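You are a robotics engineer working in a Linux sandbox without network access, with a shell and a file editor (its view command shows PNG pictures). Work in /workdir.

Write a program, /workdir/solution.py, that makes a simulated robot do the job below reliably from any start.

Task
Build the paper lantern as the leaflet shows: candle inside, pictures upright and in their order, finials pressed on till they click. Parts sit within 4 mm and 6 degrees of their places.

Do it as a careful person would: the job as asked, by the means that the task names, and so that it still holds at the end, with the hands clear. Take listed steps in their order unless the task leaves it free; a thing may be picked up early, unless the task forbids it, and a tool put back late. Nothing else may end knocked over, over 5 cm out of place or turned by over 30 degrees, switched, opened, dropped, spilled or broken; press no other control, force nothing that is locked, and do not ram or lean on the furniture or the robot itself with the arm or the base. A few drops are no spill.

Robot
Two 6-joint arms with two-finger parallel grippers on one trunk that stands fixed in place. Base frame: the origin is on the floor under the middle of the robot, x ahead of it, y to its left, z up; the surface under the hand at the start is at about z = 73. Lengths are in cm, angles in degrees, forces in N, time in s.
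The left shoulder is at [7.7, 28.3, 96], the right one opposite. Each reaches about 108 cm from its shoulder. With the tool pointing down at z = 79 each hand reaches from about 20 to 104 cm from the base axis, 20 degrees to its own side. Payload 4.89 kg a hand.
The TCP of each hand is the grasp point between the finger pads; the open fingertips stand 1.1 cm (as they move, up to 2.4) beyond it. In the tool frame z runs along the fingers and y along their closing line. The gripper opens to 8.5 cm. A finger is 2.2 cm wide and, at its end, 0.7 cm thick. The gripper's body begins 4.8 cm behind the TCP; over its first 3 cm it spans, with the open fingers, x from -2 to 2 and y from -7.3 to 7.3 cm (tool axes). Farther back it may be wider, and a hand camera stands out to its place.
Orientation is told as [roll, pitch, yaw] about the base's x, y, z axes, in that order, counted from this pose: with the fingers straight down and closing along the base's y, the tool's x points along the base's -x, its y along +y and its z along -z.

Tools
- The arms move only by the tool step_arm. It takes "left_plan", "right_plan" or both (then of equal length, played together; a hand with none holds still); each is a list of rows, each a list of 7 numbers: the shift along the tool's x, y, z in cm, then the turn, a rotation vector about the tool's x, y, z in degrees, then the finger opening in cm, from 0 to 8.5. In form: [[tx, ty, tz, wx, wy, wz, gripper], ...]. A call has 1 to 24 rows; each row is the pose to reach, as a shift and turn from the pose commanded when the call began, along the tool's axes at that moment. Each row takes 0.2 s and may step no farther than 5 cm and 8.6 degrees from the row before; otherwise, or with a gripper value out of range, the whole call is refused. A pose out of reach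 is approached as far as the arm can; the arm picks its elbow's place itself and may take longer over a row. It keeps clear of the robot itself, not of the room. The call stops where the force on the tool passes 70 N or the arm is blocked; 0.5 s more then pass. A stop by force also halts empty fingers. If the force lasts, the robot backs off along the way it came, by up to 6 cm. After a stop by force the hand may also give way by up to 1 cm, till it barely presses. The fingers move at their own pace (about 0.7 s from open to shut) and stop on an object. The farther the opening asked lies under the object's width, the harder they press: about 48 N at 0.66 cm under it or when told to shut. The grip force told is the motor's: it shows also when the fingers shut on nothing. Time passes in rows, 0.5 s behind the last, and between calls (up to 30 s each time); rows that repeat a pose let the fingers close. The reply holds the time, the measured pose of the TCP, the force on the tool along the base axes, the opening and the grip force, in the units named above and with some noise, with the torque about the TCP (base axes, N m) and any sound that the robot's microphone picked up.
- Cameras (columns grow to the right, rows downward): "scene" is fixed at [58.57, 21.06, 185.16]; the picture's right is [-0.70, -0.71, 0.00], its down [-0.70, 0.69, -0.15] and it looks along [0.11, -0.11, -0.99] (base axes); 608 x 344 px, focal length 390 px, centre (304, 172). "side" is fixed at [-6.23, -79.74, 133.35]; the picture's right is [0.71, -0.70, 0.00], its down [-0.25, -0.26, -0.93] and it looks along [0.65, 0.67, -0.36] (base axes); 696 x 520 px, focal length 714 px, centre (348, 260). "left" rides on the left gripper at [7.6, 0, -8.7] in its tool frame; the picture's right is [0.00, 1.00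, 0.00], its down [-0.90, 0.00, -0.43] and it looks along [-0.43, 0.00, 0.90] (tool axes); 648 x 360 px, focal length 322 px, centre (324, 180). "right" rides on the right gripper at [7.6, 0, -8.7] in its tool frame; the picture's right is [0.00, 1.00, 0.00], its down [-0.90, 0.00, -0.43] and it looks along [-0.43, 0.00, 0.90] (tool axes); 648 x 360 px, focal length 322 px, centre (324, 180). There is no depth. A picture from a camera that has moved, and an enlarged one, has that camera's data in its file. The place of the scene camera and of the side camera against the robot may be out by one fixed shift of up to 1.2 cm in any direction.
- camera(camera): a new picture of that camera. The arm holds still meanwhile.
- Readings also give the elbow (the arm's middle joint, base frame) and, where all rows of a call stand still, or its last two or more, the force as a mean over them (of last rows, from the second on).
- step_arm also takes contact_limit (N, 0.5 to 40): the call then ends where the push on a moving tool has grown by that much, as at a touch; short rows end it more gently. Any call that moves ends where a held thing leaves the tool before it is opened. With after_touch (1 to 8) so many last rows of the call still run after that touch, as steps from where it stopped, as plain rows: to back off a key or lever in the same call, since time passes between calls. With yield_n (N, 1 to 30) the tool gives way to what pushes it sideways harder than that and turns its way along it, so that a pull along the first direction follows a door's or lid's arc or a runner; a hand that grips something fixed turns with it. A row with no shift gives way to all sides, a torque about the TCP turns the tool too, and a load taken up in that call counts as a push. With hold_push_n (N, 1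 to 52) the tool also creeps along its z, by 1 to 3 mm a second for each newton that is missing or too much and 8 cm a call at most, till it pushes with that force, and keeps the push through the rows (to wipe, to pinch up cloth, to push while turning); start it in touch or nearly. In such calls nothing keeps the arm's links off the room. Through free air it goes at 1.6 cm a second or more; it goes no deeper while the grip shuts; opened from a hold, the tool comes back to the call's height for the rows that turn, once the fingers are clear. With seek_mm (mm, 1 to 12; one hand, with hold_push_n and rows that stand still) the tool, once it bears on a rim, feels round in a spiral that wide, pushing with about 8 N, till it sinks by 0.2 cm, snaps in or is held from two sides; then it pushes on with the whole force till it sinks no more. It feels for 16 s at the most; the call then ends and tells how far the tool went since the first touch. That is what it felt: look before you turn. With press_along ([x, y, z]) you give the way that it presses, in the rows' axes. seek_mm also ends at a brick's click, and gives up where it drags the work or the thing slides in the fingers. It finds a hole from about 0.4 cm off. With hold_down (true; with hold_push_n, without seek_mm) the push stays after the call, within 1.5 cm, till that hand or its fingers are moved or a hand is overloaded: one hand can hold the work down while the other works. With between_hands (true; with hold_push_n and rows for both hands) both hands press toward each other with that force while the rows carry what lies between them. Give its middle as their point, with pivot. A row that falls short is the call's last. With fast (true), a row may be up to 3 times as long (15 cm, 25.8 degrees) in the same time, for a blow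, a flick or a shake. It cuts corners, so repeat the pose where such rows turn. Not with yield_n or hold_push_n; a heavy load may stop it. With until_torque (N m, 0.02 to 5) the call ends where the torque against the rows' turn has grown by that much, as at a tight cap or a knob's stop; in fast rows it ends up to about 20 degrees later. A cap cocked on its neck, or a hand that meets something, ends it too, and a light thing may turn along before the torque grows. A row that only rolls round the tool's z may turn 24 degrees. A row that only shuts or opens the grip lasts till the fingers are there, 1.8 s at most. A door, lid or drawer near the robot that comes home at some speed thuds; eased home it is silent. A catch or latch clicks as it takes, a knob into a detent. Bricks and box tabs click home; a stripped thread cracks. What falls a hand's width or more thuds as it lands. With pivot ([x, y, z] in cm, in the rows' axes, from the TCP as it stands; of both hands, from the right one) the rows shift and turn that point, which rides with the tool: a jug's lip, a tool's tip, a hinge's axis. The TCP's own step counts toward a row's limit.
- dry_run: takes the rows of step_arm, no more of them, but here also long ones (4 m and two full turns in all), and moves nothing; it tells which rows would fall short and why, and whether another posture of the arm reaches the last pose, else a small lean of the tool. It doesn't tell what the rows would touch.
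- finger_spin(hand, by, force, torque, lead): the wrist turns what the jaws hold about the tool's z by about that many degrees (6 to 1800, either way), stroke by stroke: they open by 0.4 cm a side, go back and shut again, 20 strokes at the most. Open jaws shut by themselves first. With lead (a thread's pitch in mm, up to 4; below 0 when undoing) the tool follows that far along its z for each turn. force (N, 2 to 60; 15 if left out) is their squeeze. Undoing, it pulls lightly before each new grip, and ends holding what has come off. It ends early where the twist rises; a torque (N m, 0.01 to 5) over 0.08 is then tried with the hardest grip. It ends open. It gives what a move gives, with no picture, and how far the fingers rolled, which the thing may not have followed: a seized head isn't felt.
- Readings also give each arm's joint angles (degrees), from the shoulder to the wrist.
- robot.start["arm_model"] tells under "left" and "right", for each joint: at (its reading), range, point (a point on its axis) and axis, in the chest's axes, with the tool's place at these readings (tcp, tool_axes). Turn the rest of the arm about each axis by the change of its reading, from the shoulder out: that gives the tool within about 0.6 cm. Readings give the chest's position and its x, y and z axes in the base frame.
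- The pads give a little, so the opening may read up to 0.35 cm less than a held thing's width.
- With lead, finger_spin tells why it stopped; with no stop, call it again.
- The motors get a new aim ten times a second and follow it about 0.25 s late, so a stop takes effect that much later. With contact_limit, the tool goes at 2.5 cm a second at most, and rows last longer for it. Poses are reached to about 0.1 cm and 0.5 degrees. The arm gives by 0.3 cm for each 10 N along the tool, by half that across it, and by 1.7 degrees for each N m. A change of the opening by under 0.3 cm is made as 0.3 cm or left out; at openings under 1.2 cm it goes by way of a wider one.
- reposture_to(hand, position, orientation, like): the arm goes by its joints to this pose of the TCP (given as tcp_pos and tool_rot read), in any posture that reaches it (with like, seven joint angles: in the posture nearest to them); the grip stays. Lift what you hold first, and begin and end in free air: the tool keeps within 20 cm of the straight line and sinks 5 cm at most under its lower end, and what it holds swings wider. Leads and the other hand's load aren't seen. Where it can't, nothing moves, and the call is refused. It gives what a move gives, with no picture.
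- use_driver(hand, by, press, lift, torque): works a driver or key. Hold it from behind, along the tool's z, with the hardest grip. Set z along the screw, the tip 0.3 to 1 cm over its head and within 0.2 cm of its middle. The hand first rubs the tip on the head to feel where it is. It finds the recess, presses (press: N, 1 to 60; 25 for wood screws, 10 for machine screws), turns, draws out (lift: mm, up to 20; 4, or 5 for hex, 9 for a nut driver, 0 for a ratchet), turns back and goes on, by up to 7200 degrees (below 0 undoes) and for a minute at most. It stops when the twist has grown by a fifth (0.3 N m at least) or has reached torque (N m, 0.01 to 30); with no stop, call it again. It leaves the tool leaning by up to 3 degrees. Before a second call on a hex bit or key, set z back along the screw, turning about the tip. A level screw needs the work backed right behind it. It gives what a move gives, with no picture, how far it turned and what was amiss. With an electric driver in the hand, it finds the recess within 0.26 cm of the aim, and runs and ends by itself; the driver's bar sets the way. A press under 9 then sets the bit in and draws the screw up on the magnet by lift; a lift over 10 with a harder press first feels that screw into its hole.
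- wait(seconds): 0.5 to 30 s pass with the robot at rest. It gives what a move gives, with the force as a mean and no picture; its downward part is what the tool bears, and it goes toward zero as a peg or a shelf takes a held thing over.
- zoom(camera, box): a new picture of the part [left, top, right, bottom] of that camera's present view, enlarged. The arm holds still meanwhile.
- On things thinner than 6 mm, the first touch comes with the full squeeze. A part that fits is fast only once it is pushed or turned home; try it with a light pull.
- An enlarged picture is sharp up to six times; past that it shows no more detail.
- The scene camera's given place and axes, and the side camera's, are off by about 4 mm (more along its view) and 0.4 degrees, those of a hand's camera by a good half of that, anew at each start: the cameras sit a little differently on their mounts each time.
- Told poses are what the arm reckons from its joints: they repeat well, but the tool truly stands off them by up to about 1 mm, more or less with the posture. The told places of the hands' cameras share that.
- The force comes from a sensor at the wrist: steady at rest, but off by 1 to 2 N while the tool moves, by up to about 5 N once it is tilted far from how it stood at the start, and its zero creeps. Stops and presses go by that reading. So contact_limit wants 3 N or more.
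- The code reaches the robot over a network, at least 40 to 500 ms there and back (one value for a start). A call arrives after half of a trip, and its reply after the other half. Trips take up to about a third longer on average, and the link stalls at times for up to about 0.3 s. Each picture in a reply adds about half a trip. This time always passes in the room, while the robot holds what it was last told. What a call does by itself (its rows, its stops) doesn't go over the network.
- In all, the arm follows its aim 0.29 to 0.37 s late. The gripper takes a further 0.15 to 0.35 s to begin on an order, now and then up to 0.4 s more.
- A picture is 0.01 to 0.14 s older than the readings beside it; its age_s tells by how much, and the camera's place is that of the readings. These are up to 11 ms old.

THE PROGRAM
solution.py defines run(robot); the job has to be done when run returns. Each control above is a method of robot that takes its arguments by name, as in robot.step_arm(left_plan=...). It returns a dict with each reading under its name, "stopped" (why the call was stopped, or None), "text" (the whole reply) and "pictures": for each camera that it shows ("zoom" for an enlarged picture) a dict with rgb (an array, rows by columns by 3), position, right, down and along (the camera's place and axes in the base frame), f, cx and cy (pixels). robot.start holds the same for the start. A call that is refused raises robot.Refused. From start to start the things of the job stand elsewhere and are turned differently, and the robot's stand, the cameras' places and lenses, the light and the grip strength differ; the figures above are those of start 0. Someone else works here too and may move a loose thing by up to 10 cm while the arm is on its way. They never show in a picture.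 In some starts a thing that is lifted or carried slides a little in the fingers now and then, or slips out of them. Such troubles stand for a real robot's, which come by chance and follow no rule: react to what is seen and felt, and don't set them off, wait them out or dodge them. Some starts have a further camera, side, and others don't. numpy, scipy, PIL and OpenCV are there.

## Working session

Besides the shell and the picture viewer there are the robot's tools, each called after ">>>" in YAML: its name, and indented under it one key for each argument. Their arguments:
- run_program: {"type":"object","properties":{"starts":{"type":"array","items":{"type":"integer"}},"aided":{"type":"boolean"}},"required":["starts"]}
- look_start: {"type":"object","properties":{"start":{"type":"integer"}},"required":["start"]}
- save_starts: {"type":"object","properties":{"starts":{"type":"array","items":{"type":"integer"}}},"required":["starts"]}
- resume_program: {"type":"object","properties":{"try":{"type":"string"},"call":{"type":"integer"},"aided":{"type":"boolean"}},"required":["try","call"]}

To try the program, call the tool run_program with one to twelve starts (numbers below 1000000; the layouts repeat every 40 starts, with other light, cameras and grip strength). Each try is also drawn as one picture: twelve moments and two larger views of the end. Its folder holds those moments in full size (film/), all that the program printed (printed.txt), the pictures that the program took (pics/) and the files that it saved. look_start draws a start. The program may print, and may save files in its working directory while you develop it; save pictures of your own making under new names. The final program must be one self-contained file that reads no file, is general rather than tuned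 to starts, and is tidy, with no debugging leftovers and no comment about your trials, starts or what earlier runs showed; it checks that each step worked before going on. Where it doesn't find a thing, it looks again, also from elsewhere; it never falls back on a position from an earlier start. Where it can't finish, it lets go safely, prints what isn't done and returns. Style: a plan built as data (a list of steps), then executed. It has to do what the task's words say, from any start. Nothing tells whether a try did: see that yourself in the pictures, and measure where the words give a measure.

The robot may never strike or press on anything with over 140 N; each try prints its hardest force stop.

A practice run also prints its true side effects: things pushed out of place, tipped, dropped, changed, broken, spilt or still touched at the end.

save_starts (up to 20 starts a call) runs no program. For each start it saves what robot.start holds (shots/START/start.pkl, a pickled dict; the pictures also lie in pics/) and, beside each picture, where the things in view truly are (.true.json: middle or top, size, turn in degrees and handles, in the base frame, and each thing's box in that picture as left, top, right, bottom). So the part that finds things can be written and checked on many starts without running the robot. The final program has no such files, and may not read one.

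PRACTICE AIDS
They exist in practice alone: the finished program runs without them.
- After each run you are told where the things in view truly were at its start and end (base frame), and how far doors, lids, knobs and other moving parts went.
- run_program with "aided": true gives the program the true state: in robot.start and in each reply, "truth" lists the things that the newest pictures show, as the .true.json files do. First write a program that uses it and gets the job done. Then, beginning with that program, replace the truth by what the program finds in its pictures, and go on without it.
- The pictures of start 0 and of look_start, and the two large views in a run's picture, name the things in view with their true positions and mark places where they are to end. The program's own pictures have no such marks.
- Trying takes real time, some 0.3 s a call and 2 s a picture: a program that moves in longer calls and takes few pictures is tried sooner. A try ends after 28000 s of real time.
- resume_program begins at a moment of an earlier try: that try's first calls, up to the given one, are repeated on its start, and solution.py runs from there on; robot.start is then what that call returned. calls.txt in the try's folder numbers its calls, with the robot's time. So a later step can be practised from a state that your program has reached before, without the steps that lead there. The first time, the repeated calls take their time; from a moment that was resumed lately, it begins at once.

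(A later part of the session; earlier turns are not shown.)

```bash
cd /workdir && cat src/c_vision.py
```

```text
# ---------------------------------------------------------------- pictures

class Picture:
    """A hand camera's picture, with the robot's own parts that stood in view as balls."""

    def __init__(self, arm, data, position, robot_balls):
        self.arm, self.balls, self.shift = arm, robot_balls, np.zeros(3)
        self.rgb = np.asarray(data["rgb"], np.float32)
        self.focal, self.centre = data["f"], np.array([data["cx"], data["cy"]])
        axes = Rotation.from_matrix(np.column_stack([data["right"], data["down"], data["along"]])).as_matrix()
        self.hand = pose(position, axes @ CAMERA[:3, :3].T)

    def camera(self):
        return pose(self.shift) @ self.hand @ CAMERA @ self.arm.mount

    def eye(self):
        return self.camera()[:3, 3]

    def pixels(self, points):
        seen = apply(inverse(self.camera()), points)
        return self.centre + self.focal * seen[..., :2] / np.maximum(seen[..., 2:], 0.01)

    def covers(self, points, border=3):
        uv = self.pixels(points)
        return np.all((uv > border) & (uv < np.array(self.rgb.shape[1::-1]) - border), axis=-1)

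    def colours(self, points):
        """The colours at a two-dimensional array of points."""
        uv = np.clip(self.pixels(points) - 0.5, -9, 9999).astype(np.float32)
        return cv2.remap(self.rgb, uv[..., 0], uv[..., 1], cv2.INTER_LINEAR, borderMode=cv2.BORDER_REPLICATE)

    def free(self, known):
        """1 at the pixels that show neither the robot nor the known things, else 0."""
        free = np.ones(self.rgb.shape[:2], np.uint8)
        for ball, seen in zip(self.balls, apply(inverse(self.camera()), self.balls[:, :3])):
            if seen[2] > ball[3] + 1:
                u, v = np.clip(self.pixels(ball[:3]), -9999, 9999)
                radius = self.focal * (ball[3] + 0.2) * np.linalg.norm(seen) / seen[2] ** 2
                cv2.circle(free, (int(u), int(v)), int(radius), 0, -1)
        for thing in known:
            for solid in thing.shape.solids:
                points = apply(thing.T, outline(solid, 0.25))
                if points[:, 2].max() > TABLE + TRAY_FLOOR + 0.3 and apply(inverse(self.camera()), points)[:, 2].min() > 1:
                    cv2.fillConvexPoly(free, cv2.convexHull(np.clip(self.pixels(points), -9999, 9999).astype(np.int32)), 0)
        return free.astype(np.float32)

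    def ridges(self, known):
        """For each pixel, the way that an edge runs there as a doubled angle, and whether it is free."""
        smooth, free = cv2.GaussianBlur(self.rgb, (0, 0), 0.8), self.free(known)
        gx, gy = (cv2.Sobel(smooth, cv2.CV_32F, *order, scale=0.125) for order in ((1, 0), (0, 1)))
        power = (gx ** 2 + gy ** 2).mean(2) + (0.045 * (smooth.mean(2) + 25)) ** 2
        field = np.dstack([(gy ** 2 - gx ** 2).mean(2) / power, -2 * (gx * gy).mean(2) / power])
        return np.dstack([cv2.GaussianBlur(field, (0, 0), 0.9) * free[..., None], free])


def facing_edges(things, eye, others=None):
    """The edges of the things that show from the eye, in the base frame."""
    rows = np.vstack([np.c_[apply(t.T, t.shape.edges[:, :3]),
                            (t.shape.edges[:, 3:12].reshape(-1, 3) @ t.T[:3, :3].T).reshape(-1, 9),
                            t.shape.edges[:, 12:]] for t in things])
    sight = unit(eye - rows[:, :3])
    first, second = (sight * rows[:, 6:9]).sum(1), (sight * rows[:, 9:12]).sum(1)
    keep = np.where(rows[:, 12] > 0, first * second < 0, np.maximum(first, second) > 0.02)
    keep &= np.abs((sight * rows[:, 3:6]).sum(1)) < 0.985
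    rows, sight = rows[keep], sight[keep]
    lifted = rows[:, :3] + 0.03 * (rows[:, 6:9] + rows[:, 9:12])
    hidden = Solids(things).hide(lifted, eye, -0.02)
    if others is not None:
        hidden |= others.hide(lifted + 0.2 * sight, eye)
    return rows[~hidden]


# ---------------------------------------------------------------- searching the table

def sweep(picture, things, known, xs, ys, yaws):
    """How well the things' edges match the picture, and how much of them shows, by yaw and place."""
    match, shown = np.zeros((2, len(yaws), len(xs), len(ys)), np.float32)
    ridges, into, tile = picture.ridges(known), inverse(picture.camera()), 40
    for i, j in itertools.product(range(0, len(xs), tile), range(0, len(ys), tile)):
        places = np.stack(np.meshgrid(xs[i:i + tile], ys[j:j + tile], [0.0], indexing="ij"), -1)[:, :, 0]
        middle = places.mean((0, 1))
        if not picture.covers(middle + things[0].middle(), -40):
            continue
        shifts = ((places - middle).reshape(-1, 3) @ into[:3, :3].T).astype(np.float32)
        for k, yaw in enumerate(yaws):
            rows = facing_edges(placed(things, upright(middle, yaw)), picture.eye())
            rows = rows[np.random.default_rng(0).permutation(len(rows))[:120]]
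            run = unit(picture.pixels(rows[:, :3] + 0.1 * rows[:, 3:6]) - picture.pixels(rows[:, :3]))
            x, y, z = shifts.T[:, :, None] + apply(into, rows[:, :3]).T[:, None].astype(np.float32)
            scale = np.float32(picture.focal) / np.maximum(z, 1)
            u, v = (w * scale + np.float32(centre - 0.5) for w, centre in zip((x, y), picture.centre))
            found = cv2.remap(ridges, u, v, cv2.INTER_NEAREST).reshape(len(shifts), -1)
            weights = np.zeros((len(rows), 3, 2), np.float32)
            weights[:, 0, 0], weights[:, 1, 0] = run[:, 0] ** 2 - run[:, 1] ** 2, 2 * run[:, 0] * run[:, 1]
            weights[:, 2, 1] = 1
            sums = (found @ weights.reshape(-1, 2) / len(rows)).T.reshape(2, *places.shape[:2])
            match[k, i:i + tile, j:j + tile], shown[k, i:i + tile, j:j + tile] = sums
    return match, shown


def likely_places(pictures, things, known, area, yaws=(0,), step=0.3, count=4):
    """The poses in the area (x, x, y, y) at which the things match best, with their merits."""
    xs, ys = np.arange(area[0], area[1], step), np.arange(area[2], area[3], step)
    match, shown = 0, 0.5
    for picture in pictures:
        one, seen = sweep(picture, things, known, xs, ys, yaws)
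        match, shown = match + (one + maximum_filter(one, (1, 3, 3))) / 2, shown + seen
    merit = match / shown
    best = merit.max(0)
    peaks = np.argwhere(best == maximum_filter(best, 1 + 2 * int(1.5 / step)))
    peaks = peaks[np.argsort(-best[tuple(peaks.T)])[:count]]
    return [(upright([xs[i], ys[j], 0], yaws[merit[:, i, j].argmax()]), float(best[i, j])) for i, j in peaks]


# ---------------------------------------------------------------- fitting shapes to pictures

class Trace:
    """The edges that one picture should show of some things, and the contrast found across them."""

    def __init__(self, picture, things, others, reach):
        self.picture, eye = picture, picture.eye()
        rows = facing_edges(things, eye, others)
        rows = rows[picture.covers(rows[:, :3])]
        rows = rows[~balls_hide(picture.balls, rows[:, :3], eye)]
        self.points, self.count, sight = rows[:, :3], len(rows), unit(eye - rows[:, :3])
        self.across = unit(np.cross(sight, rows[:, 3:6]))
        self.across *= np.where((self.across * (rows[:, 9:12] + 1e-3 * rows[:, 6:9])).sum(1) < 0, -1, 1)[:, None]
        if self.count:
            self.grain = np.median(np.linalg.norm(eye - self.points, axis=1)) / picture.focal
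            self.scan(np.cross(sight, self.across), rows[:, 13], reach)

    def scan(self, along, shade, reach):
        self.step = max(0.5 * self.grain, reach / 150)
        self.middle = math.ceil((reach + 4 * self.grain) / self.step)
        self.offsets = np.arange(-self.middle, self.middle + 1) * self.step
        line = self.points[:, None] + self.offsets[None, :, None] * self.across[:, None]
        width = max(1.5 * self.grain, 0.04)
        profile = np.mean([self.picture.colours(line + s * width * along[:, None]) for s in (-1, -0.5, 0, 0.5, 1)], 0)
        blur = max(0.9 * self.grain, 0.018) / self.step
        slope = gaussian_filter1d(profile, blur, axis=1, order=1) * blur * 2.5
        self.slope = np.where(shade[:, None] == 0, np.linalg.norm(slope, axis=2) / 1.73,
                              np.maximum(slope.mean(2) * shade[:, None], 0))
        self.slope *= self.picture.covers(line, 1)
        level = gaussian_filter1d(profile.mean(2), 2 * blur, axis=1) + 25
        self.contrast = np.tanh(self.slope / level / 0.16)

    def rates(self, frame):
        """How far each edge moves across itself for each of the six motions in this frame."""
        arm, across = (self.points - frame[:3, 3]) @ frame[:3, :3], self.across @ frame[:3, :3]
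        return np.c_[across, np.radians(np.cross(arm, across))]

    def peaks(self, window):
        """For each edge, the offset of the clearest contrast near it, and how clear that is."""
        window = max(window, 1.2 * self.grain)
        slope = self.slope
        crest = np.zeros(slope.shape, bool)
        crest[:, 1:-1] = (slope[:, 1:-1] > slope[:, :-2]) & (slope[:, 1:-1] >= slope[:, 2:])
        merit = crest * self.contrast * np.exp(-0.5 * (self.offsets / window) ** 2)
        i, k = np.arange(self.count), np.clip(merit.argmax(1), 1, slope.shape[1] - 2)
        before, at, after = slope[i, k - 1], slope[i, k], slope[i, k + 1]
        fine = 0.5 * (before - after) / np.minimum(before - 2 * at + after, -1e-6)
        return self.offsets[k] + self.step * np.clip(fine, -1, 1), self.contrast[i, k] * crest[i, k]

    def weighed_peaks(self, window):
        offsets, clear = self.peaks(window)
        weights = clear ** 2 / (1 + (offsets / max(window, self.grain)) ** 2) ** 2
        return offsets, weights * min(1.0, 40 / self.count) / (0.04 ** 2 + self.grain ** 2)

    def agreement(self):
        offsets, clear = self.peaks(0.05)
        return float(np.mean(np.minimum(clear / 0.5, 1) * (np.abs(offsets) < max(0.06, 0.9 * self.grain))))


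class Body:
    """Things that a fit moves as one.

    spread holds the likely size of the six motions in the frame, and search the range that is
    tried first.  After the fit, agreement is the share of the edges that the pictures confirm.
    """

    def __init__(self, things, frame, spread, search):
        self.things, self.origin, self.spread, self.search = things, frame, np.array(spread, float), search
        self.six, self.agreement = np.zeros(6), 0.0

    def frame(self):
        return pose(self.origin[:3, :3] @ self.six[:3]) @ self.origin

    def motion(self):
        return self.origin @ nudge(self.six) @ inverse(self.origin)

    def placed(self):
        return placed(self.things, self.motion())

    def accept(self, riders=()):
        """Moves the things, and those that ride on them, to where the fit has found them."""
        for thing in {*self.things, *riders}:
            thing.T = rigid(self.motion() @ thing.T)
        self.origin, self.six = self.frame(), np.zeros(6)

    def traces(self, pictures, others, reach):
        things = self.placed()
        found = [Trace(picture, things, others, reach) for picture in pictures]
        return [trace for trace in found if trace.count >= 6]

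    def seek(self, pictures, others):
        size = max(np.linalg.norm(t.corners() - self.origin[:3, 3], axis=1).max() for t in self.things)
        for span in np.outer((1, 0.25), self.search):
            reach = np.linalg.norm(span[:3]) + 0.6 * size * math.radians(np.linalg.norm(span[3:]))
            found = self.traces(pictures, others, reach)
            if found:
                self.six += best_guess(found, self.frame(), span)


def best_guess(found, frame, spread):
    """The motion within the spread that lays the most edges on contrast."""
    rates = [trace.rates(frame) for trace in found]
    random = np.random.default_rng(0)
    scale = np.sqrt(np.mean(np.vstack(rates) ** 2, axis=0))
    guesses, span = np.zeros((1, 6)), spread.copy()
    for children, keep in ((4000, 24), (160, 12), (160, 6), (160, 1)):
        offspring = guesses[:, None] + span * random.uniform(-1, 1, (len(guesses), children, 6))
        guesses = np.clip(np.vstack([guesses, offspring.reshape(-1, 6)]), -spread, spread)
        slack = 0.09 * np.linalg.norm(span * scale)
        merit = -0.03 * ((guesses / np.maximum(spread, 1e-6)) ** 2).sum(1)
        for trace, rate in zip(found, rates):
            contrast = gaussian_filter1d(maximum_filter(trace.contrast, (1, 1 + 2 * int(slack / trace.step))),
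                                         max(0.5, slack / trace.step), axis=1)
            contrast -= contrast.mean(1, keepdims=True)
            contrast[:, [0, -1]] = 0
            k = np.clip(np.rint(guesses @ rate.T / trace.step) + trace.middle, 0, 2 * trace.middle).astype(int)
            merit += contrast[np.arange(trace.count), k].sum(1) / sum(t.count for t in found)
        guesses, span = guesses[np.argsort(-merit)[:keep]], span / 2.5
    return guesses[0]


def solve(equations, spread, so_far):
    """The step of the unknowns that best meets (rates, offsets, weights), given their likely size."""
    rate, offset, weight = (np.concatenate(column) for column in zip(*equations))
    rate = rate * spread
    normal = rate.T @ (rate * weight[:, None]) + np.eye(len(spread))
    return spread * np.linalg.solve(normal, rate.T @ (weight * offset) - so_far / np.maximum(spread, 1e-6))


ARM_DOUBT = 0.06


def fit(pictures, bodies, others):
    """Moves the bodies till their edges lie on those in the pictures.

    The first picture's arm sets the scale of places; the other arm may stand a little off it.
    """
    own = [picture for picture in pictures if picture.arm is pictures[0].arm]
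    foreign = [picture for picture in pictures if picture not in own]
    spread, shift = np.concatenate([body.spread for body in bodies] + [[2 * ARM_DOUBT] * 3]), np.zeros(3)

    def blockers(body):
        return others + [thing for rest in bodies if rest is not body for thing in rest.placed()]

    def equation(k, trace, window, moved):
        rate = np.zeros((trace.count, len(spread)))
        rate[:, 6 * k:6 * k + 6] = trace.rates(bodies[k].frame())
        rate[:, -3:] = -trace.across * (trace.picture in foreign)
        offset, weight = trace.weighed_peaks(window)
        return rate, offset + rate[:, 6 * k:6 * k + 6] @ moved, weight

    def advance(equations):
        if equations:
            step = solve(equations, spread, np.concatenate([body.six for body in bodies] + [shift]))
            for k, body in enumerate(bodies):
                body.six += step[6 * k:6 * k + 6]
            shift[:] += step[-3:]
            for picture in foreign:
                picture.shift = shift

    for body in bodies:
        body.seek(pictures, Solids(blockers(body)))
    equations = []
    for (k, body), group in itertools.product(enumerate(bodies), (own, foreign) if foreign else ()):
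        alone = Body(body.placed(), body.frame(), body.spread + (0.1, 0.1, 0.1, 0, 0, 0), (0.25, 0.25, 0.2, 0, 0, 0))
        fit(group, [alone], blockers(body))
        if alone.agreement > 0.5:
            equations += [equation(k, trace, 0.04, alone.six) for trace in alone.traces(group, Solids(blockers(body)), 0.12)]
    advance(equations)
    for window in (0.12, 0.08, 0.05, 0.035, 0.035)[bool(equations):]:
        equations = []
        for k, body in enumerate(bodies):
            found = body.traces(pictures, Solids(blockers(body)), 3 * window)
            counts = [min(trace.count, 60) for trace in found]
            body.agreement = sum(n * trace.agreement() for n, trace in zip(counts, found)) / max(sum(counts), 16)
            equations += [equation(k, trace, window, np.zeros(6)) for trace in found]
        advance(equations)
    for picture in foreign:
        picture.shift = np.zeros(3)


def calibrate(pictures, plinth, others):
    """Finds how each camera sits on its mount from many views of the plinth; gives each view's miss."""
    arms = list({picture.arm: 0 for picture in pictures})
    spread = np.r_[[5, 5, 0.05, 0, 0, 10], np.tile([0.3] * 6 + [ARM_DOUBT] * 3, len(arms))]
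    total, misses = np.zeros(len(spread)), []
    for _ in range(4):
        equations, misses = [], []
        for picture in pictures:
            body = Body([plinth], plinth.T, [1, 1, 1, 0.5, 0.5, 2], [1, 1, 0.5, 0, 0, 2])
            fit([picture], [body], others)
            back, column = plinth.T @ inverse(body.placed()[0].T), 6 + 9 * arms.index(picture.arm)
            for trace in body.traces([picture], Solids(others), 0.2) if body.agreement > 0.5 else []:
                offset, weight = trace.weighed_peaks(0.05)
                offset += ((trace.points - apply(back, trace.points)) * trace.across).sum(1)
                offset += trace.across @ total[column + 6:column + 9]
                rate = np.zeros((trace.count, len(spread)))
                rate[:, :6] = trace.rates(plinth.T)
                rate[:, column:column + 9] = np.c_[-trace.rates(picture.camera()), -trace.across]
                equations.append((rate, offset, weight))
                misses.append(math.sqrt(np.average(offset ** 2, weights=weight + 1e-9)))
        if not equations:
            break
        step = solve(equations, spread, total)
        total += step
        plinth.T = plinth.T @ nudge(step[:6])
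        for k, arm in enumerate(arms):
            arm.mount = arm.mount @ nudge(step[6 + 9 * k:12 + 9 * k])
    return misses
```

```bash
cd /workdir && cat src/d_arms.py
```

```text
# ---------------------------------------------------------------- moving an arm

class Trouble(Exception):
    """Something has not worked."""


class Lost(Trouble):
    """A part is not where it should be: it has been moved, or has left the fingers."""


WIDE_OPEN, ROW_SHIFT, ROW_TURN, CALL_ROWS = 8.5, 4.5, 8.0, 21


class Arm:
    """One arm: what it last told, the pose it was last sent to, what it holds, and its simple moves."""

    def __init__(self, robot, side):
        self.robot, self.side, self.mount, self.jaws = robot, side, np.eye(4), WIDE_OPEN
        self.held = self.hold = self.grip = self.source = None
        self.width, self.snapped = 0.0, False
        self.read(robot.start)
        self.aim = self.T

    def read(self, reply):
        axes = Rotation.from_euler("xyz", reply[self.side + "_tool_rot"], degrees=True).as_matrix()
        self.T = pose(reply[self.side + "_tcp_pos"], axes) @ FINGERS_DOWN
        self.joints = np.delete(reply[self.side + "_joint angles"], 2)
        self.opening = float(np.clip(reply[self.side + "_opening"], 0, WIDE_OPEN))
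        self.snapped |= bool(re.search(r"heard:.*(snap|click)", reply.get("text", "")))

    def take(self, part, hold):
        """Books the part as held; the pads have centred it between them."""
        self.held, self.hold, self.grip, self.width = part, hold, inverse(self.T) @ part.T, self.opening
        self.grip[1, 3] -= apply(self.grip, hold.T[:3, 3])[1]
        self.source, self.snapped = part.T, False

    def carry_along(self):
        if self.held:
            self.held.T = self.T @ self.grip
            if self.opening < 0.5 * self.width:
                part, self.held = self.held, None
                raise Lost(f"the {part.name} has left the fingers")

    def balls(self, T=None):
        """The arm and its hand as balls, as they stand or with the tool at T."""
        joints = self.joints if T is None else joints_for(self.side, T)
        hand = moved_balls(self.T if T is None else T, hand_balls(round(self.opening, 1)))
        return hand if joints is None else np.vstack([hand, forward(self.side, joints)[1]])

    def play(self, poses, jaws=None, **options):
        """Goes through the poses; gives why the arm stopped before the last of them, or None."""
        self.jaws = self.jaws if jaws is None else jaws
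        for k in range(0, len(poses), CALL_ROWS):
            path = [self.aim] + poses[k:k + CALL_ROWS]
            rows = [[*map(float, difference(self.aim, T)), float(self.jaws)] for T in path[1:]]
            reply = self.robot.step_arm(**{self.side + "_plan": rows}, **options)
            self.read(reply)
            if reply["stopped"]:
                path = sorted((T for A, B in zip(path, path[1:]) for T in between(A, B, 0.04)),
                              key=lambda T: -np.linalg.norm(T[:3, 3] - self.T[:3, 3]))
            shift, angle = apart(path[-1], self.T)
            pushed = "hold_push_n" in options
            self.aim = self.T if pushed or shift > 0.5 or angle > 2 else rigid(path[-1])
            self.carry_along()
            if reply["stopped"] or (shift > 1.5 and not pushed):
                return reply["stopped"] or "fell short"
        return None

    def line(self, T, jaws=None, step=ROW_SHIFT, settle=1, **options):
        return self.play(between(self.aim, T, step) + [T] * settle, jaws, **options)

    def rise(self, height, **options):
        return self.line(raised(self.aim, height), **options)

    def set_jaws(self, jaws):
        self.play([self.aim] * 2, jaws)

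    def follow(self, route, jaws=None):
        """Moves by straight lines in the joints through each posture of the route."""
        poses = [self.aim]
        for a, b in zip(route, route[1:]):
            fine = [forward(self.side, q)[0] for q in np.linspace(a, b, 2 + int(2 * np.abs(b - a).max()))]
            for before, T in zip(fine, fine[1:]):
                shift, angle = apart(poses[-1], T)
                if shift > ROW_SHIFT or angle > ROW_TURN:
                    poses.append(before)
            poses.append(fine[-1])
        stopped = self.play(poses[1:] + poses[-1:], jaws)
        self.aim = self.aim @ nudge(0.2 * difference(self.aim, self.T))
        return stopped


def between(A, B, step=ROW_SHIFT):
    """Poses on the straight way from A to B, without A."""
    six = difference(A, B)
    count = max(1, math.ceil(max(np.linalg.norm(six[:3]) / step, np.linalg.norm(six[3:]) / min(ROW_TURN, 6 * step))))
    return [A @ nudge(six * k / count) for k in range(1, count + 1)]


# ---------------------------------------------------------------- the room to move in

TRAVEL_MARGIN, ARM_MARGIN = 1.6, 3.5
JOINT_LEVERS = np.array([1.6, 1.6, 1.2, 0.8, 0.7, 0.3])
SAG = {POST: 3.5}
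PARKED = {"left": hand_pose((50, 48, 113), 0), "right": hand_pose((50, -48, 113), 0)}


@functools.lru_cache(64)
def padded_hand(opening):
    """The hand's balls, grown by the room that each needs: least at the fingertips."""
    balls = hand_balls(opening).copy()
    balls[:, 3] += np.clip(0.06 * (fingertip(opening) - balls[:, 2]), 0.03, 0.7)
    return balls


class Room:
    """Tells how much room an arm has among some things, and beside the other arm."""

    def __init__(self, side, things, other_arm, load=None):
        self.side, self.solids, self.other_arm, self.load = side, Solids(things), other_arm, load

    def around(self, joints, opening):
        T, links = forward(self.side, joints)
        balls = [moved_balls(T, padded_hand(round(opening, 1))), links + [0, 0, 0, 1.5]]
        balls = np.vstack(balls if self.load is None else balls + [moved_balls(T, self.load)])
        return min(self.solids.gap(balls), ball_gap(balls, self.other_arm) - ARM_MARGIN + TRAVEL_MARGIN)

    def at(self, T, opening):
        joints = joints_for(self.side, T)
        return -9.0 if joints is None else self.around(joints, opening)

    def passable(self, a, b, opening):
        """Whether the straight way in the joints keeps its margin, or as much of it as its ends have."""
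        length = np.abs(b - a) @ JOINT_LEVERS
        first, last = (self.around(q, opening) - 0.15 for q in (a, b))
        done = 0.5
        while done < length:
            gap = self.around(a + (b - a) * done / length, opening)
            if gap < min(TRAVEL_MARGIN, first + 0.1 * done, last + 0.1 * (length - done)):
                return False
            done += max(1.0, gap)
        return True

    def stopovers(self, joints, opening):
        """The posture itself, and clear ones above, behind and beside it."""
        T = forward(self.side, joints)[0]
        back = unit((apply(MIRROR[self.side], SHOULDER) - T[:3, 3]) * (X + Y))
        shifts = [up * Z + flat for up in (5, 10, 16, 24, 0)
                  for flat in (0 * back, 10 * back, 24 * back, 14 * cross(Z, back), -14 * cross(Z, back))]
        found = [joints_for(self.side, pose(shift) @ T) for shift in shifts if shift.any()]
        return [joints] + [q for q in found if q is not None and self.around(q, opening) > TRAVEL_MARGIN]

    def route(self, start, goal, opening):
        """The shortest clear way by up to two stopovers, as a list of postures, or None."""
        if self.passable(start, goal, opening):
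            return [start, goal]
        firsts = [q for q in self.stopovers(start, opening) if self.passable(start, q, opening)]
        lasts = [q for q in self.stopovers(goal, opening) if self.passable(q, goal, opening)]
        routes = [[start, a, b, goal] for a in firsts for b in lasts]
        routes.sort(key=lambda route: np.linalg.norm(np.diff(route, axis=0) * [3, 3, 2, 1, 1, 0.5], axis=1).sum())
        for route in routes[:200]:
            if self.passable(route[1], route[2], opening):
                return [q for k, q in enumerate(route) if k == 0 or q is not route[k - 1]]
        return None

    def detour(self, start, goal, opening):
        """A clear way found by growing ways from both ends at random till they meet, or None."""
        random, trees = np.random.default_rng(0), ([[start]], [[goal]])
        for k in range(1500):
            mine, theirs = trees[k % 2], trees[1 - k % 2]
            way = mine[random.integers(len(mine))]
            q = way[-1] + random.uniform() * (random.normal(size=6) * [9, 12, 16, 20, 14, 25] + 0.3 * (theirs[0][0] - way[-1]))
            q = np.clip(q, JOINT_RANGE[:, 0] + 3, JOINT_RANGE[:, 1] - 3)
            if self.around(q, opening) > 0.6 * TRAVEL_MARGIN and self.passable(way[-1], q, opening):
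                mine.append(way + [q])
                other = min(theirs, key=lambda other: np.abs(other[-1] - q) @ JOINT_LEVERS)
                if self.passable(q, other[-1], opening):
                    return self.shortened((mine[-1] + other[::-1])[::-1 if k % 2 else 1], opening)
        return None

    def shortened(self, route, opening):
        for k in range(len(route) - 1, 1, -1):
            if self.passable(route[0], route[k], opening):
                return route[:1] + self.shortened(route[k:], opening)
        return route[:1] + self.shortened(route[1:], opening) if len(route) > 2 else route


def fixed(name, *solids):
    return Thing(name, Shape(solids), np.eye(4))


class Bench:
    """Both arms and all that is known to stand on the table."""

    def __init__(self, robot):
        self.robot = robot
        self.left, self.right = self.arms = Arm(robot, "left"), Arm(robot, "right")
        self.bounds = [fixed("unseen things", block((56, 200), (-150, 150), (0, 96)), block((95, 200), (-150, 150), (0, 101)))]
        self.things, self.built = [], []
        self.front = self.back = None

    def named(self, name):
        return [thing for thing in self.things if thing.name == name]

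    def besides(self, things):
        return [thing for thing in self.things if thing not in things]

    def other(self, arm):
        return self.right if arm is self.left else self.left

    def loose(self, name):
        return [thing for thing in self.named(name) if thing not in self.built]

    def room(self, arm, without=(), alone=False):
        """The room for this arm with its load; when alone, without it and with the other arm parked."""
        other, load = self.other(arm), None
        if arm.held and not alone:
            balls = arm.held.shape.balls
            load = moved_balls(arm.grip, np.vstack([balls, balls - [0, 0, SAG.get(arm.held.shape, 0), 0]]))
        return Room(arm.side, self.bounds + self.besides([arm.held, *without]),
                    other.balls(PARKED[other.side] if alone else None), load)

    def travel(self, arm, T, jaws=None):
        """Takes the hand to T by a clear way."""
        goal, other = joints_for(arm.side, T), self.other(arm)
        if goal is None:
            raise Trouble(f"the {arm.side} hand does not reach its goal")
        for _ in range(3):
            if apart(arm.T, T)[0] < 0.4 and apart(arm.T, T)[1] < 1.5:
                return
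            room, opening = self.room(arm), max(arm.opening, jaws or 0)
            in_the_way = ball_gap(arm.balls(T), other.balls()) < ARM_MARGIN
            route = None if in_the_way else room.route(arm.joints, goal, opening)
            if route is None and not other.held and T is not PARKED[arm.side] and apart(other.T, PARKED[other.side])[0] > 2:
                self.park(other)
                continue
            route = route or room.detour(arm.joints, goal, opening)
            if route is None:
                break
            arm.follow(route, jaws)
        if apart(arm.T, T)[0] > 1.0:
            raise Trouble(f"the {arm.side} hand has no clear way")

    def park(self, arm):
        self.travel(arm, PARKED[arm.side])

    def picture(self, arm, points=None, margin=0.0):
        """A picture from this hand; given points, enlarged to them and a margin around them."""
        balls = np.vstack([each.balls() for each in self.arms])
        if points is None:
            return Picture(arm, self.robot.camera(camera=arm.side)["pictures"][arm.side], arm.T[:3, 3], balls)
        seen = apply(inverse(arm.T @ CAMERA @ arm.mount), np.reshape(points, (-1, 3)))
        depth = np.maximum(seen[:, 2:], 2.0)
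        uv, pad = VIEW_SIZE / 2 + VIEW_FOCAL * seen[:, :2] / depth, VIEW_FOCAL * margin / depth
        low, high = np.clip((uv - pad).min(0), 0, VIEW_SIZE), np.clip((uv + pad).max(0), 0, VIEW_SIZE)
        half = VIEW_SIZE / 2 * np.clip(((high - low) / VIEW_SIZE).max(), 1 / 6, 1)
        middle = np.clip((low + high) / 2, half, VIEW_SIZE - half)
        reply = self.robot.zoom(camera=arm.side, box=[*map(float, middle - half), *map(float, middle + half)])
        return Picture(arm, reply["pictures"]["zoom"], arm.T[:3, 3], balls)

    def viewpoints(self, arm, points, elevations, distances, merit, keep_off=None):
        """Clear poses of the hand from which its camera sees the points, the best by merit(sight) first."""
        points = np.reshape(points, (-1, 3))
        middle, room, solids, found = points.mean(0), self.room(arm), Solids(self.things), []
        other_arm = self.other(arm).balls()
        if keep_off is not None:
            room.other_arm = np.vstack([room.other_arm, keep_off])
        for heading, elevation, distance, camera_up in itertools.product(range(0, 360, 15), elevations, distances, (0, 1)):
            T = view_pose(middle, heading, elevation, distance, camera_up)
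            joints = joints_for(arm.side, T)
            if joints is not None and room.around(joints, WIDE_OPEN) > TRAVEL_MARGIN + 1:
                eye = (T @ CAMERA)[:3, 3]
                fronts = points + 1.5 * unit(eye - points)
                hidden = np.mean(solids.hide(fronts, eye) | balls_hide(other_arm, fronts, eye))
                effort = np.abs(joints - arm.joints).sum() / 1500 + distance / 100 + strain(joints) / 5
                found.append((merit(unit(middle - eye)) - 2 * hidden - effort, T))
        return [T for _, T in sorted(found, key=lambda pair: -pair[0])]

    def look_at(self, arm, points, elevations=(50, 65, 80), distances=(28, 36, 46), merit=lambda sight: 0, keep_off=None):
        """Takes the hand to where its camera sees the points well; tells whether it got there."""
        for T in self.viewpoints(arm, points, elevations, distances, merit, keep_off)[:6]:
            route = self.room(arm).route(arm.joints, joints_for(arm.side, T), WIDE_OPEN)
            if route is not None and arm.follow(route, WIDE_OPEN) is None:
                return True
        return False


def view_pose(point, heading, elevation, distance, camera_up):
    """The hand's pose that shows the point a little above the middle of the picture, clear of the fingers."""
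    aim = math.degrees(math.asin(CAMERA_SINE)) - 10
    H = hand_pose((0, 0, 0), heading + 180, elevation - 90 - aim) if camera_up else \
        hand_pose((0, 0, 0), heading, 90 - elevation - aim)
    sight = direction(heading) * math.cos(math.radians(elevation)) - Z * math.sin(math.radians(elevation))
    return pose(point - distance * sight - (H @ CAMERA)[:3, 3]) @ H


def strain(joints):
    """Zero for an easy posture; it grows towards one as a joint comes near its end."""
    spare = np.minimum(joints - JOINT_RANGE[:, 0], JOINT_RANGE[:, 1] - joints)
    return float(np.sum(np.maximum(1 - spare / 18, 0) ** 2))
```

```bash
cd /workdir && cat src/e_survey.py src/f_holds.py
```

```text
# ---------------------------------------------------------------- finding the parts

WORK_AREA = (56, 110, -62, 85)
PICTURES = {"plum": (0.7, -0.5, -0.1), "orchid": (-0.6, 0.6, 0.0), "chrysanthemum": (0.5, 0.4, -0.9),
            "bamboo": (-0.5, -0.1, 0.8)}
FLAT_SPREAD, FLAT_SEARCH = (1, 1, 0.2, 0, 0, 3), (0.7, 0.7, 0, 0, 0, 3)


def on_table(x=0.0, y=0.0, height=0.0, yaw=0.0):
    return upright((x, y, TABLE + height), yaw)


def resting(shape, tipped):
    """The pose in which the shape rests with its middle over the origin, after it is tipped so."""
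    T = pose(-apply(tipped, shape.middle) * (X + Y)) @ tipped
    return raised(T, -min(apply(T, outline(solid))[:, 2].min() for solid in shape.solids))


UPRIGHT, ON_ITS_SIDE = np.eye(4), turn(Y, 90)
RESTS = {shape: [resting(shape, tipped) for tipped in ways] for shape, ways in (
    (HOLDER, [UPRIGHT]), (CANDLE, [UPRIGHT, ON_ITS_SIDE]), (LID, [UPRIGHT]), (FINIAL, [ON_ITS_SIDE, UPRIGHT]),
    (POST, [ON_ITS_SIDE]), (FRAME, [UPRIGHT]), (PANEL, [turn(X, 90)]), (STRIP, [turn(X, 90)]))}
LARGE = {
    "plinth": ([Thing("plinth", PLINTH, on_table())], np.arange(-45, 45, 3)),
    "stand": ([Thing("stand", STAND, on_table())] + [Thing("post", POST, on_table(0, y, 0.5)) for y in (-9, -3, 3, 9)],
              np.arange(-16, 17, 2)),
    "rack": ([Thing("rack", RACK, on_table())]
             + [Thing(name, shape, on_table(x, y, TRAY_FLOOR, 90)) for x in (0, 4, 8, 12)
                for name, shape, y in (("panel", PANEL, 0), ("strip", STRIP, -12.8))], np.arange(-24, 25, 2)),
    "frame": ([Thing("frame", FRAME, on_table(height=1.4))], np.arange(-45, 45, 3)),
}


def overview(bench, round_number):
    """Pictures of the whole table; each round takes them from other places."""
    x, sideways, height, lean = ((58, 0, 115, 12), (66, 10, 118, 0), (56, -9, 112, 20))[round_number]
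    pictures = []
    for arm, places in ((bench.right, (-6, -30)), (bench.left, (16, 38, 60))):
        bench.park(bench.other(arm))
        for y in places:
            bench.travel(arm, hand_pose((x, y + sideways, height), 0, lean), WIDE_OPEN)
            pictures.append(bench.picture(arm))
    return pictures


def find_large(bench, pictures, name, area):
    """Finds a large thing, with what stands in it, in the overview; takes more pictures if need be."""
    things, yaws = LARGE[name]
    for round_number in range(3):
        if len(pictures) <= 5 * round_number:
            pictures += overview(bench, round_number)
        bodies = [(merit, Body(placed(things, place), place @ on_table(), FLAT_SPREAD, FLAT_SEARCH))
                  for place, merit in likely_places(pictures, things, bench.things, area, yaws, 0.35, 2) if merit > 0.12]
        for _, body in bodies:
            fit(pictures, [body], bench.things)
        for _, body in sorted(bodies, key=lambda pair: -pair[0] - pair[1].agreement):
            if body.agreement > 0.4:
                body.accept()
                bench.things += body.things
                return body.things[0]
    raise Trouble(f"the {name} was not found")


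def tune_cameras(bench, plinth):
    """Looks at the plinth from all round with each hand, to learn how the cameras sit."""
    for _ in range(2):
        pictures = []
        for arm in (bench.left, bench.right):
            bench.park(bench.other(arm))
            out = unit((plinth.middle() - apply(MIRROR[arm.side], SHOULDER)) * (X + Y))
            for angle, elevation in ((0, 50), (75, 80), (150, 80), (-75, 80), (-40, 55)):
                sight = apply(turn(Z, angle), out)
                heading = math.degrees(math.atan2(sight[1], sight[0]))
                poses = [view_pose(plinth.middle(), heading, elevation + tip, distance, 0)
                         for tip in (0, 15, 30) for distance in (42, 48)]
                clear = [T for T in poses if bench.room(arm).at(T, WIDE_OPEN) > TRAVEL_MARGIN]
                if clear:
                    bench.travel(arm, clear[0])
                    pictures.append(bench.picture(arm, plinth.corners(), 1.0))
        settle_on(pictures[-2:], bench, plinth)
        misses = calibrate(pictures, plinth, bench.besides([plinth]))
        if len(misses) >= 6 and max(misses) < 0.1:
            return
    raise Trouble("the views of the plinth do not agree")


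def settle_on(pictures, bench, thing, reach=1.2):
    """Corrects the place of a thing that stands flat; tells whether the pictures show it there."""
    body = Body([thing], pose(thing.middle()), FLAT_SPREAD, (reach, reach, 0, 0, 0, 4))
    fit(pictures, [body], bench.besides([thing]))
    if body.agreement > 0.5:
        body.accept()
    return body.agreement > 0.5


def find_bin(bench, pictures):
    """Marks the largest pink thing, a bin with its contents, as something to keep clear of."""
    xs, ys = np.arange(50, 115, 0.5), np.arange(-70, 110, 0.5)
    grid = np.stack(np.meshgrid(xs, ys, [TABLE + 1], indexing="ij"), -1)[:, :, 0]
    votes = np.zeros((2, len(xs), len(ys)))
    for picture in pictures:
        uv = np.clip(picture.pixels(grid), -9, 9999).astype(np.float32)
        free = cv2.remap(picture.free(bench.things), uv[..., 0], uv[..., 1], cv2.INTER_NEAREST) > 0
        red, green, blue = np.moveaxis(cv2.GaussianBlur(picture.colours(grid), (0, 0), 1) + 4, -1, 0)
        tint = red * blue / green ** 2
        pink = tint > 1.35 * np.median(tint[free & (grid[..., 0] > 72) & (grid[..., 0] < 92)])
        votes += [free & pink, free]
    pink = cv2.morphologyEx((votes[0] > 0.6 * votes[1]).astype(np.uint8), cv2.MORPH_OPEN, np.ones((3, 3)))
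    count, labels, stats, _ = cv2.connectedComponentsWithStats(pink)
    if count > 1 and stats[1:, cv2.CC_STAT_AREA].max() > 400:
        points = grid[labels == 1 + stats[1:, cv2.CC_STAT_AREA].argmax()]
        (x, y), (far_x, far_y) = points[:, :2].min(0) - 0.5, points[:, :2].max(0) + 0.5
        bench.things.append(fixed("bin", block((x, far_x), (y, far_y + 10), (TABLE, TABLE + 8.8)),
                                  block((x + 3, far_x - 3), (y + 2, far_y + 10), (TABLE, TABLE + 12))))


def table_edge(pictures, y, nearest):
    """The x of the table's front edge about y; nearest is the x of the nearest thing that stands on it."""
    xs, ys = np.arange(nearest + 1, nearest - 10, -0.2), np.arange(y - 15, y + 15, 0.5)
    grid = np.stack(np.meshgrid(xs, ys, [TABLE], indexing="ij"), -1)[:, :, 0]
    slopes = [np.ma.masked_where(~picture.covers(grid), np.linalg.norm(
        gaussian_filter1d(np.log(picture.colours(grid) + 20), 1.0, axis=0, order=1), axis=2)) for picture in pictures]
    steps = np.ma.median(np.ma.hstack(slopes), axis=1).filled(0)
    return xs[np.argmax(steps > 0.7 * steps.max())] if steps.max() > 0.06 else nearest - 1


def name_panels(bench):
    """Tells the four pictures apart by the colour of their paper."""
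    panels, colours = bench.named("panel"), []
    tops = np.array([apply(panel.T, (x, 0, PANEL_HEIGHT - 1.5)) for panel in panels for x in (-4, 4)])
    bench.park(bench.left)
    bench.look_at(bench.right, tops, (50, 58), merit=lambda sight: 2 * abs(sight @ panels[0].T[:3, 1]))
    picture = bench.picture(bench.right, tops, 4.0)
    for panel in panels:
        face = 0.3 * np.sign((picture.eye() - panel.middle()) @ panel.T[:3, 1])
        points = apply(panel.T, list(itertools.product(np.linspace(-3.6, 3.6, 12), [face], np.linspace(6, 12.2, 14))))
        points = points[picture.covers(points) & ~Solids(bench.besides([panel])).hide(points, picture.eye(), 0.25)]
        if len(points) < 10:
            raise Trouble("a panel's picture is hidden")
        colours.append(np.log(np.median(picture.colours(points[None])[0], axis=0) + 4))
    tints = np.array(colours) - np.mean(colours, axis=0)
    tints = unit(tints - tints.mean(1, keepdims=True))
    names = max(itertools.permutations(PICTURES), key=lambda names: np.sum(tints * [PICTURES[name] for name in names]))
    for panel, name in zip(panels, names):
        panel.name = name + " panel"


def floor_under(bench, point):
    """The height of the table or tray under the point."""
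    trays = Solids(bench.named("stand") + bench.named("rack"))
    return TABLE + TRAY_FLOOR * (trays.gap(np.array([[point[0], point[1], TABLE + 0.1, 0]])) < 0)


def set_down(bench, thing):
    """Puts the thing at the height at which it rests on the table or tray."""
    lowest = min(apply(thing.T, outline(solid))[:, 2].min() for solid in thing.shape.solids)
    thing.T = raised(thing.T, floor_under(bench, thing.middle()) - lowest)


def headings(shape, rest):
    """The turns about the vertical that make a difference to the look of a resting part."""
    if tilt_of(rest) > 10 and tilt_of(rest) < 170:
        return np.arange(0, 360, 30 if shape is FINIAL else 12 if shape in (CANDLE, HOLDER, LID) else 4)
    return np.arange(-45, 45, 3) if shape is FRAME else np.zeros(1)


def confirm(bench, arm, guess, yaws):
    """Checks a guess of a loose part on an enlarged picture; gives the pose found and its agreement."""
    set_down(bench, guess)
    close, frame, bodies = bench.picture(arm, guess.corners(), 2.0), pose(guess.middle()), []
    twist = 0 if len(yaws) == 1 else yaws[1] - yaws[0]
    for angle in range(0, 360, 60 if guess.shape is FINIAL else 180) if twist else (0,):
        turned = placed([guess], frame @ turn(Z, angle) @ inverse(frame))
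        bodies.append(Body(turned, frame, (1, 1, 0.1, 0, 0, twist), (0.7, 0.7, 0, 0, 0, twist)))
        fit([close], bodies[-1:], bench.things)
    best = max(bodies, key=lambda body: body.agreement)
    return rigid(best.placed()[0].T), best.agreement


def pick_out(bench, arm, pictures, wanted, area, rest_count):
    """Books those of the wanted parts that the newest pictures show in the area, and strikes them off."""
    for shape in dict.fromkeys(part.shape for part in wanted):
        for rest in RESTS[shape][:rest_count]:
            alike, yaws = [part for part in wanted if part.shape is shape], headings(shape, rest)
            model = [Thing("sought", shape, on_table(height=TRAY_FLOOR / 2) @ rest)]
            for place, merit in likely_places(pictures[-2:], model, bench.things, area, yaws, 0.2, len(alike) + 1) if alike else ():
                guess = placed(model, place)[0]
                room = Solids(bench.things).gap(np.array([[*guess.middle()[:2], TABLE + 1.6, 0]]))
                if alike and merit > 0.12 and room > 0.5 and pictures[-1].covers(guess.corners()).all():
                    T, agreement = confirm(bench, arm, guess, yaws)
                    if agreement > 0.68:
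                        alike[-1].T = T
                        bench.things.append(alike[-1])
                        wanted.remove(alike.pop())


SEARCH_VIEWS = ((0, 0, 75, 44), (12, -30, 70, 40), (-14, 30, 70, 40), (0, 0, 52, 40), (-32, 0, 70, 46), (30, 0, 70, 46))


def find_loose(bench, wanted, centre, reach):
    """Finds loose parts within reach (along x and y) of the centre, looking from other places while some are missing."""
    wanted, pictures = list(wanted), []
    for count, (shift, heading, elevation, distance) in enumerate(SEARCH_VIEWS):
        middle = np.array([centre[0], centre[1] + shift, TABLE])
        for arm in sorted(bench.arms, key=lambda arm: -MIRROR[arm.side][1, 1] * middle[1]):
            poses = [view_pose(middle, heading, elevation - tip, distance + more, 0) for tip in (0, 12) for more in (0, 8)]
            poses = [T for T in poses if bench.room(arm, alone=True).at(T, WIDE_OPEN) > TRAVEL_MARGIN]
            if poses:
                bench.park(bench.other(arm))
                bench.travel(arm, poses[0], WIDE_OPEN)
                pictures.append(bench.picture(arm))
                more = 4 * count
                area = (max(centre[0] - reach[0] - more, bench.front - 1), min(centre[0] + reach[0] + more, bench.back + 4),
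                        centre[1] - reach[1] - 2 * more, centre[1] + reach[1] + 2 * more)
                pick_out(bench, arm, pictures, wanted, area, 9 if count or len(wanted) == 1 else 1)
                break
        if not wanted:
            return
    raise Trouble("not found: " + ", ".join(part.name for part in wanted))


def find_again(bench, part):
    """Finds a part that has been moved or dropped; till then the hands keep above where it may be."""
    x, y, _ = part.middle()
    tall = min(part.shape.corners[:, 2].max(), 9)
    bench.things.remove(part)
    bench.bounds.append(fixed("unknown place", block((x - 14, x + 14), (y - 14, y + 14), (0, TABLE + tall))))
    try:
        find_loose(bench, [part], (x, y), (13, 13))
    finally:
        bench.bounds.pop()


def find_lantern(bench, arm):
    """Finds what is built so far after it has been moved."""
    plinth, pictures = bench.built[0], []
    x, y, _ = plinth.T[:3, 3]
    for elevations in ((55, 65), (40, 48), (72, 80)):
        if bench.look_at(arm, plinth.corners(), elevations, (46, 54)):
            pictures.append(bench.picture(arm))
            around = bench.besides(bench.built)
            model = placed(lantern_body(bench, 0).things, pose((-x, -y, 0)))
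            for place, _ in likely_places(pictures, model, around, (x - 12, x + 12, y - 12, y + 12), np.arange(-45, 45, 3), 0.3, 2):
                motion = place @ pose((-x, -y, 0))
                body = Body(placed(model, place), motion @ plinth.T, FLAT_SPREAD, FLAT_SEARCH)
                fit([bench.picture(arm, np.vstack([thing.corners() for thing in body.things]), 1.5)], [body], around)
                if body.agreement > 0.6:
                    for thing in bench.built:
                        thing.T = rigid(body.motion() @ motion @ thing.T)
                    return
    raise Trouble("the plinth was not found")


def survey(bench):
    """Finds all parts and what stands round them."""
    pictures = []
    plinth = find_large(bench, pictures, "plinth", (60, 105, -35, 45))
    tune_cameras(bench, plinth)
    y = plinth.T[1, 3]
    stand = find_large(bench, pictures, "stand", (75, 112, y + 10, y + 60))
    rack = find_large(bench, pictures, "rack", (56, 90, y - 55, y - 8))
    x, y, _ = rack.middle()
    find_large(bench, pictures, "frame", (x - 12, x + 24, y - 22, y + 16))
    find_bin(bench, pictures)
    bench.front = table_edge(pictures, plinth.T[1, 3], min(stand.corners()[:, 0].min(), rack.corners()[:, 0].min()))
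    bench.back = stand.T[0, 3] + 5
    leaflet = block((bench.back + 1, 200), (-150, 150), (0, 101))
    bench.bounds = [fixed("table", block((bench.front - 1, 200), (-150, 150), (0, TABLE + 9)), leaflet)]
    small = [("lid", LID), ("holder", HOLDER), ("candle", CANDLE)] + 4 * [("finial", FINIAL)]
    find_loose(bench, [Thing(name, shape, None) for name, shape in small],
               ((bench.front + bench.back) / 2 - 0.5, stand.T[1, 3] - 4), ((bench.back - bench.front) / 2 - 1, 28))
    bench.bounds = [fixed("table", block((bench.front - 1, 200), (-150, 150), (0, TABLE)), leaflet)]
    name_panels(bench)


# ---------------------------------------------------------------- choosing a grip

PAD_HALF, STAND_OFF = 1.1, 6.5


class Hold:
    """A way to grip a part: the tool's pose in the part's frame, set by where the fingertips end."""

    def __init__(self, tips, width, opening, cost=0.0):
        self.T, self.width, self.opening, self.cost = tips @ pose(-fingertip(width) * Z), width, opening, cost

    def backed_off(self, T, distance=STAND_OFF):
        """Where the open hand stands before it takes this hold at T, or after it lets go."""
        upward = abs(T[2, 2]) > 0.8 and self.width < 1
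        return raised(T, distance) if upward else T @ pose(-distance * Z)


def tips_at(point, yaw, lean, beyond):
    return hand_pose(point, yaw, lean) @ pose(beyond * Z)


def sine(degrees):
    return abs(math.sin(math.radians(degrees)))


def round_holds(height, lowest, width, opening, leans):
    """Holds from all round at this height, with the fingers no lower than lowest."""
    return [Hold(tips_at(height * Z, yaw, lean, (height - lowest - PAD_HALF * sine(lean)) / sine(90 - lean)),
                 width, opening, abs(lean - 12) / 60) for yaw in range(0, 360, 20) for lean in leans]


def pane_holds(height, depths):
    return [Hold(tips_at((x, 0, height - 0.3), yaw, lean, depth), 0.5, 2.2, abs(lean) / 50 + abs(x) / 6 + (depths[0] - depth) / 2)
            for x in (0, -1.2, 1.2, -2.4, 2.4) for yaw in (0, 180) for lean in (0, -12, 12, -24, 24, -34, 34) for depth in depths]


def finial_holds():
    """Slanting holds that stay clear of the table under a lying finial, and of the frame under a standing one."""
    return [Hold(hand_pose(direction(yaw) * np.sign(lean) * (FINIAL_RADIUS - 0.15 - PAD_HALF * sine(90 - lean))
                           + (0.3 + PAD_HALF * sine(lean)) * Z, yaw, lean), 1.8, opening, cost + (4 - opening) / 2)
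            for yaw in (0, 180) for opening in (4.0, 2.9)
            for lean, cost in ((-72, 0), (-60, 0.1), (-48, 0.6), (72, 0.4), (60, 0.4), (48, 0.8))]


HOLDS = {
    HOLDER: round_holds(1.7, 0.95, 5.0, 7.0, (0, 12, 24)),
    CANDLE: round_holds(4.8, 3.0, 3.8, 6.0, (0, 15, 30, 42, 55)),
    LID: round_holds(2.7, 1.4, 1.8, 4.0, (0, 15, 30)),
    POST: [Hold(tips_at(height * Z, yaw, lean, 1.7), 1.8, 3.6, abs(height - 11.5) / 8 + abs(lean - 45) / 60)
           for yaw in (0, 90, 180, 270) for height in (11.5, 14, 16.5) for lean in (45, 55, 68)]
    + [Hold(tips_at(height * Z, yaw, lean, (0.75 - PAD_HALF * sine(90 - lean)) / sine(lean)), 1.8, 4.2, 3 + abs(height - 11) / 4)
       for yaw in (0, 90, 180, 270) for height in (11, 14) for lean in (55, 70, -55, -70)],
    PANEL: pane_holds(PANEL_HEIGHT, (2.5, 1.5)),
    STRIP: pane_holds(STRIP_HEIGHT, (1.25, 0.9)),
    FRAME: [Hold(turn(Z, side) @ tips_at((0, 5.42, 0.5), yaw, lean, (0.42 - PAD_HALF * sine(lean)) / sine(90 - lean)),
                 4.15, 6.0, abs(lean) / 20) for side in (0, 90, 180, 270) for yaw in (0, 180) for lean in (0, -12, 12)],
    FINIAL: finial_holds(),
}
LAYING_HOLDS = {
    FINIAL: [Hold(pose((0, 0, 1.1)) @ turn(Y, -90) @ tips_at((0, 0, 0), yaw, lean, depth), FINIAL_LENGTH if yaw % 180 else 1.8,
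                  4.0, 2 * sine(2 * yaw) + sine(yaw) + abs(lean) / 30 - depth)
             for yaw in range(0, 360, 15) if not 0 < sine(yaw) < 0.3 for lean, depth in ((0, 0.7), (0, 0.3), (-15, 0.45), (15, 0.45))],
}


def lift_for(bench, part, *without):
    """How far the part has to rise till it is free of what it stands in."""
    solids = Solids(bench.besides([part, *without]))
    balls = moved_balls(part.T, part.shape.balls)
    return SAG.get(part.shape, 0) + next((height for height in range(4, 24) if solids.gap(balls + [0, 0, height, 0]) > 1), 4)


def visit_cost(room, hold, T, lift):
    """What it costs to stand at T with this hold, rise by lift and come or go open; None if there is no room."""
    joints = joints_for(room.side, T)
    if joints is None or room.around(joints, hold.opening) < 0 or room.around(joints, hold.width) < 0:
        return None
    way = [(hold.backed_off(T, distance), hold.opening) for distance in (STAND_OFF, 4, 2, 1)]
    way += [(raised(T, height), hold.width) for height in np.linspace(lift, 1, math.ceil(lift / 2.5))]
    gaps = []
    for at, opening in way:
        gaps.append(room.at(at, opening))
        if gaps[-1] < 0:
            return None
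    return (1.5 * max(1 - min(gaps), 0) + strain(joints) + strain(joints_for(room.side, raised(T, lift)))
            + abs(joints[5]) / 400)


Move = collections.namedtuple("Move", "cost arm hold turn")


def choose_move(bench, part, homes, rise, holds, arms):
    """The best arm, hold and one of the homes (poses by their turn) for bringing the part there, or None."""
    picks, moves, lift = [], [], lift_for(bench, part)
    for arm in arms:
        room = bench.room(arm, [part], alone=True)
        for hold in holds:
            cost = visit_cost(room, hold, part.T @ hold.T, lift)
            if cost is not None:
                picks.append((cost + hold.cost + 0.8 * (arm is not arms[0]), arm, hold, room))
    for cost, arm, hold, room in sorted(picks, key=lambda pick: pick[0]):
        if moves and cost > min(move.cost for move in moves) - 0.3:
            break
        start = joints_for(arm.side, part.T @ hold.T)
        for key, home in homes.items():
            more = visit_cost(room, hold, home @ hold.T, rise)
            if more is not None:
                effort = np.abs(joints_for(arm.side, home @ hold.T) - start).sum() / 600
                moves.append(Move(cost + more + effort, arm, hold, key))
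    return min(moves, key=lambda move: move.cost, default=None)
```

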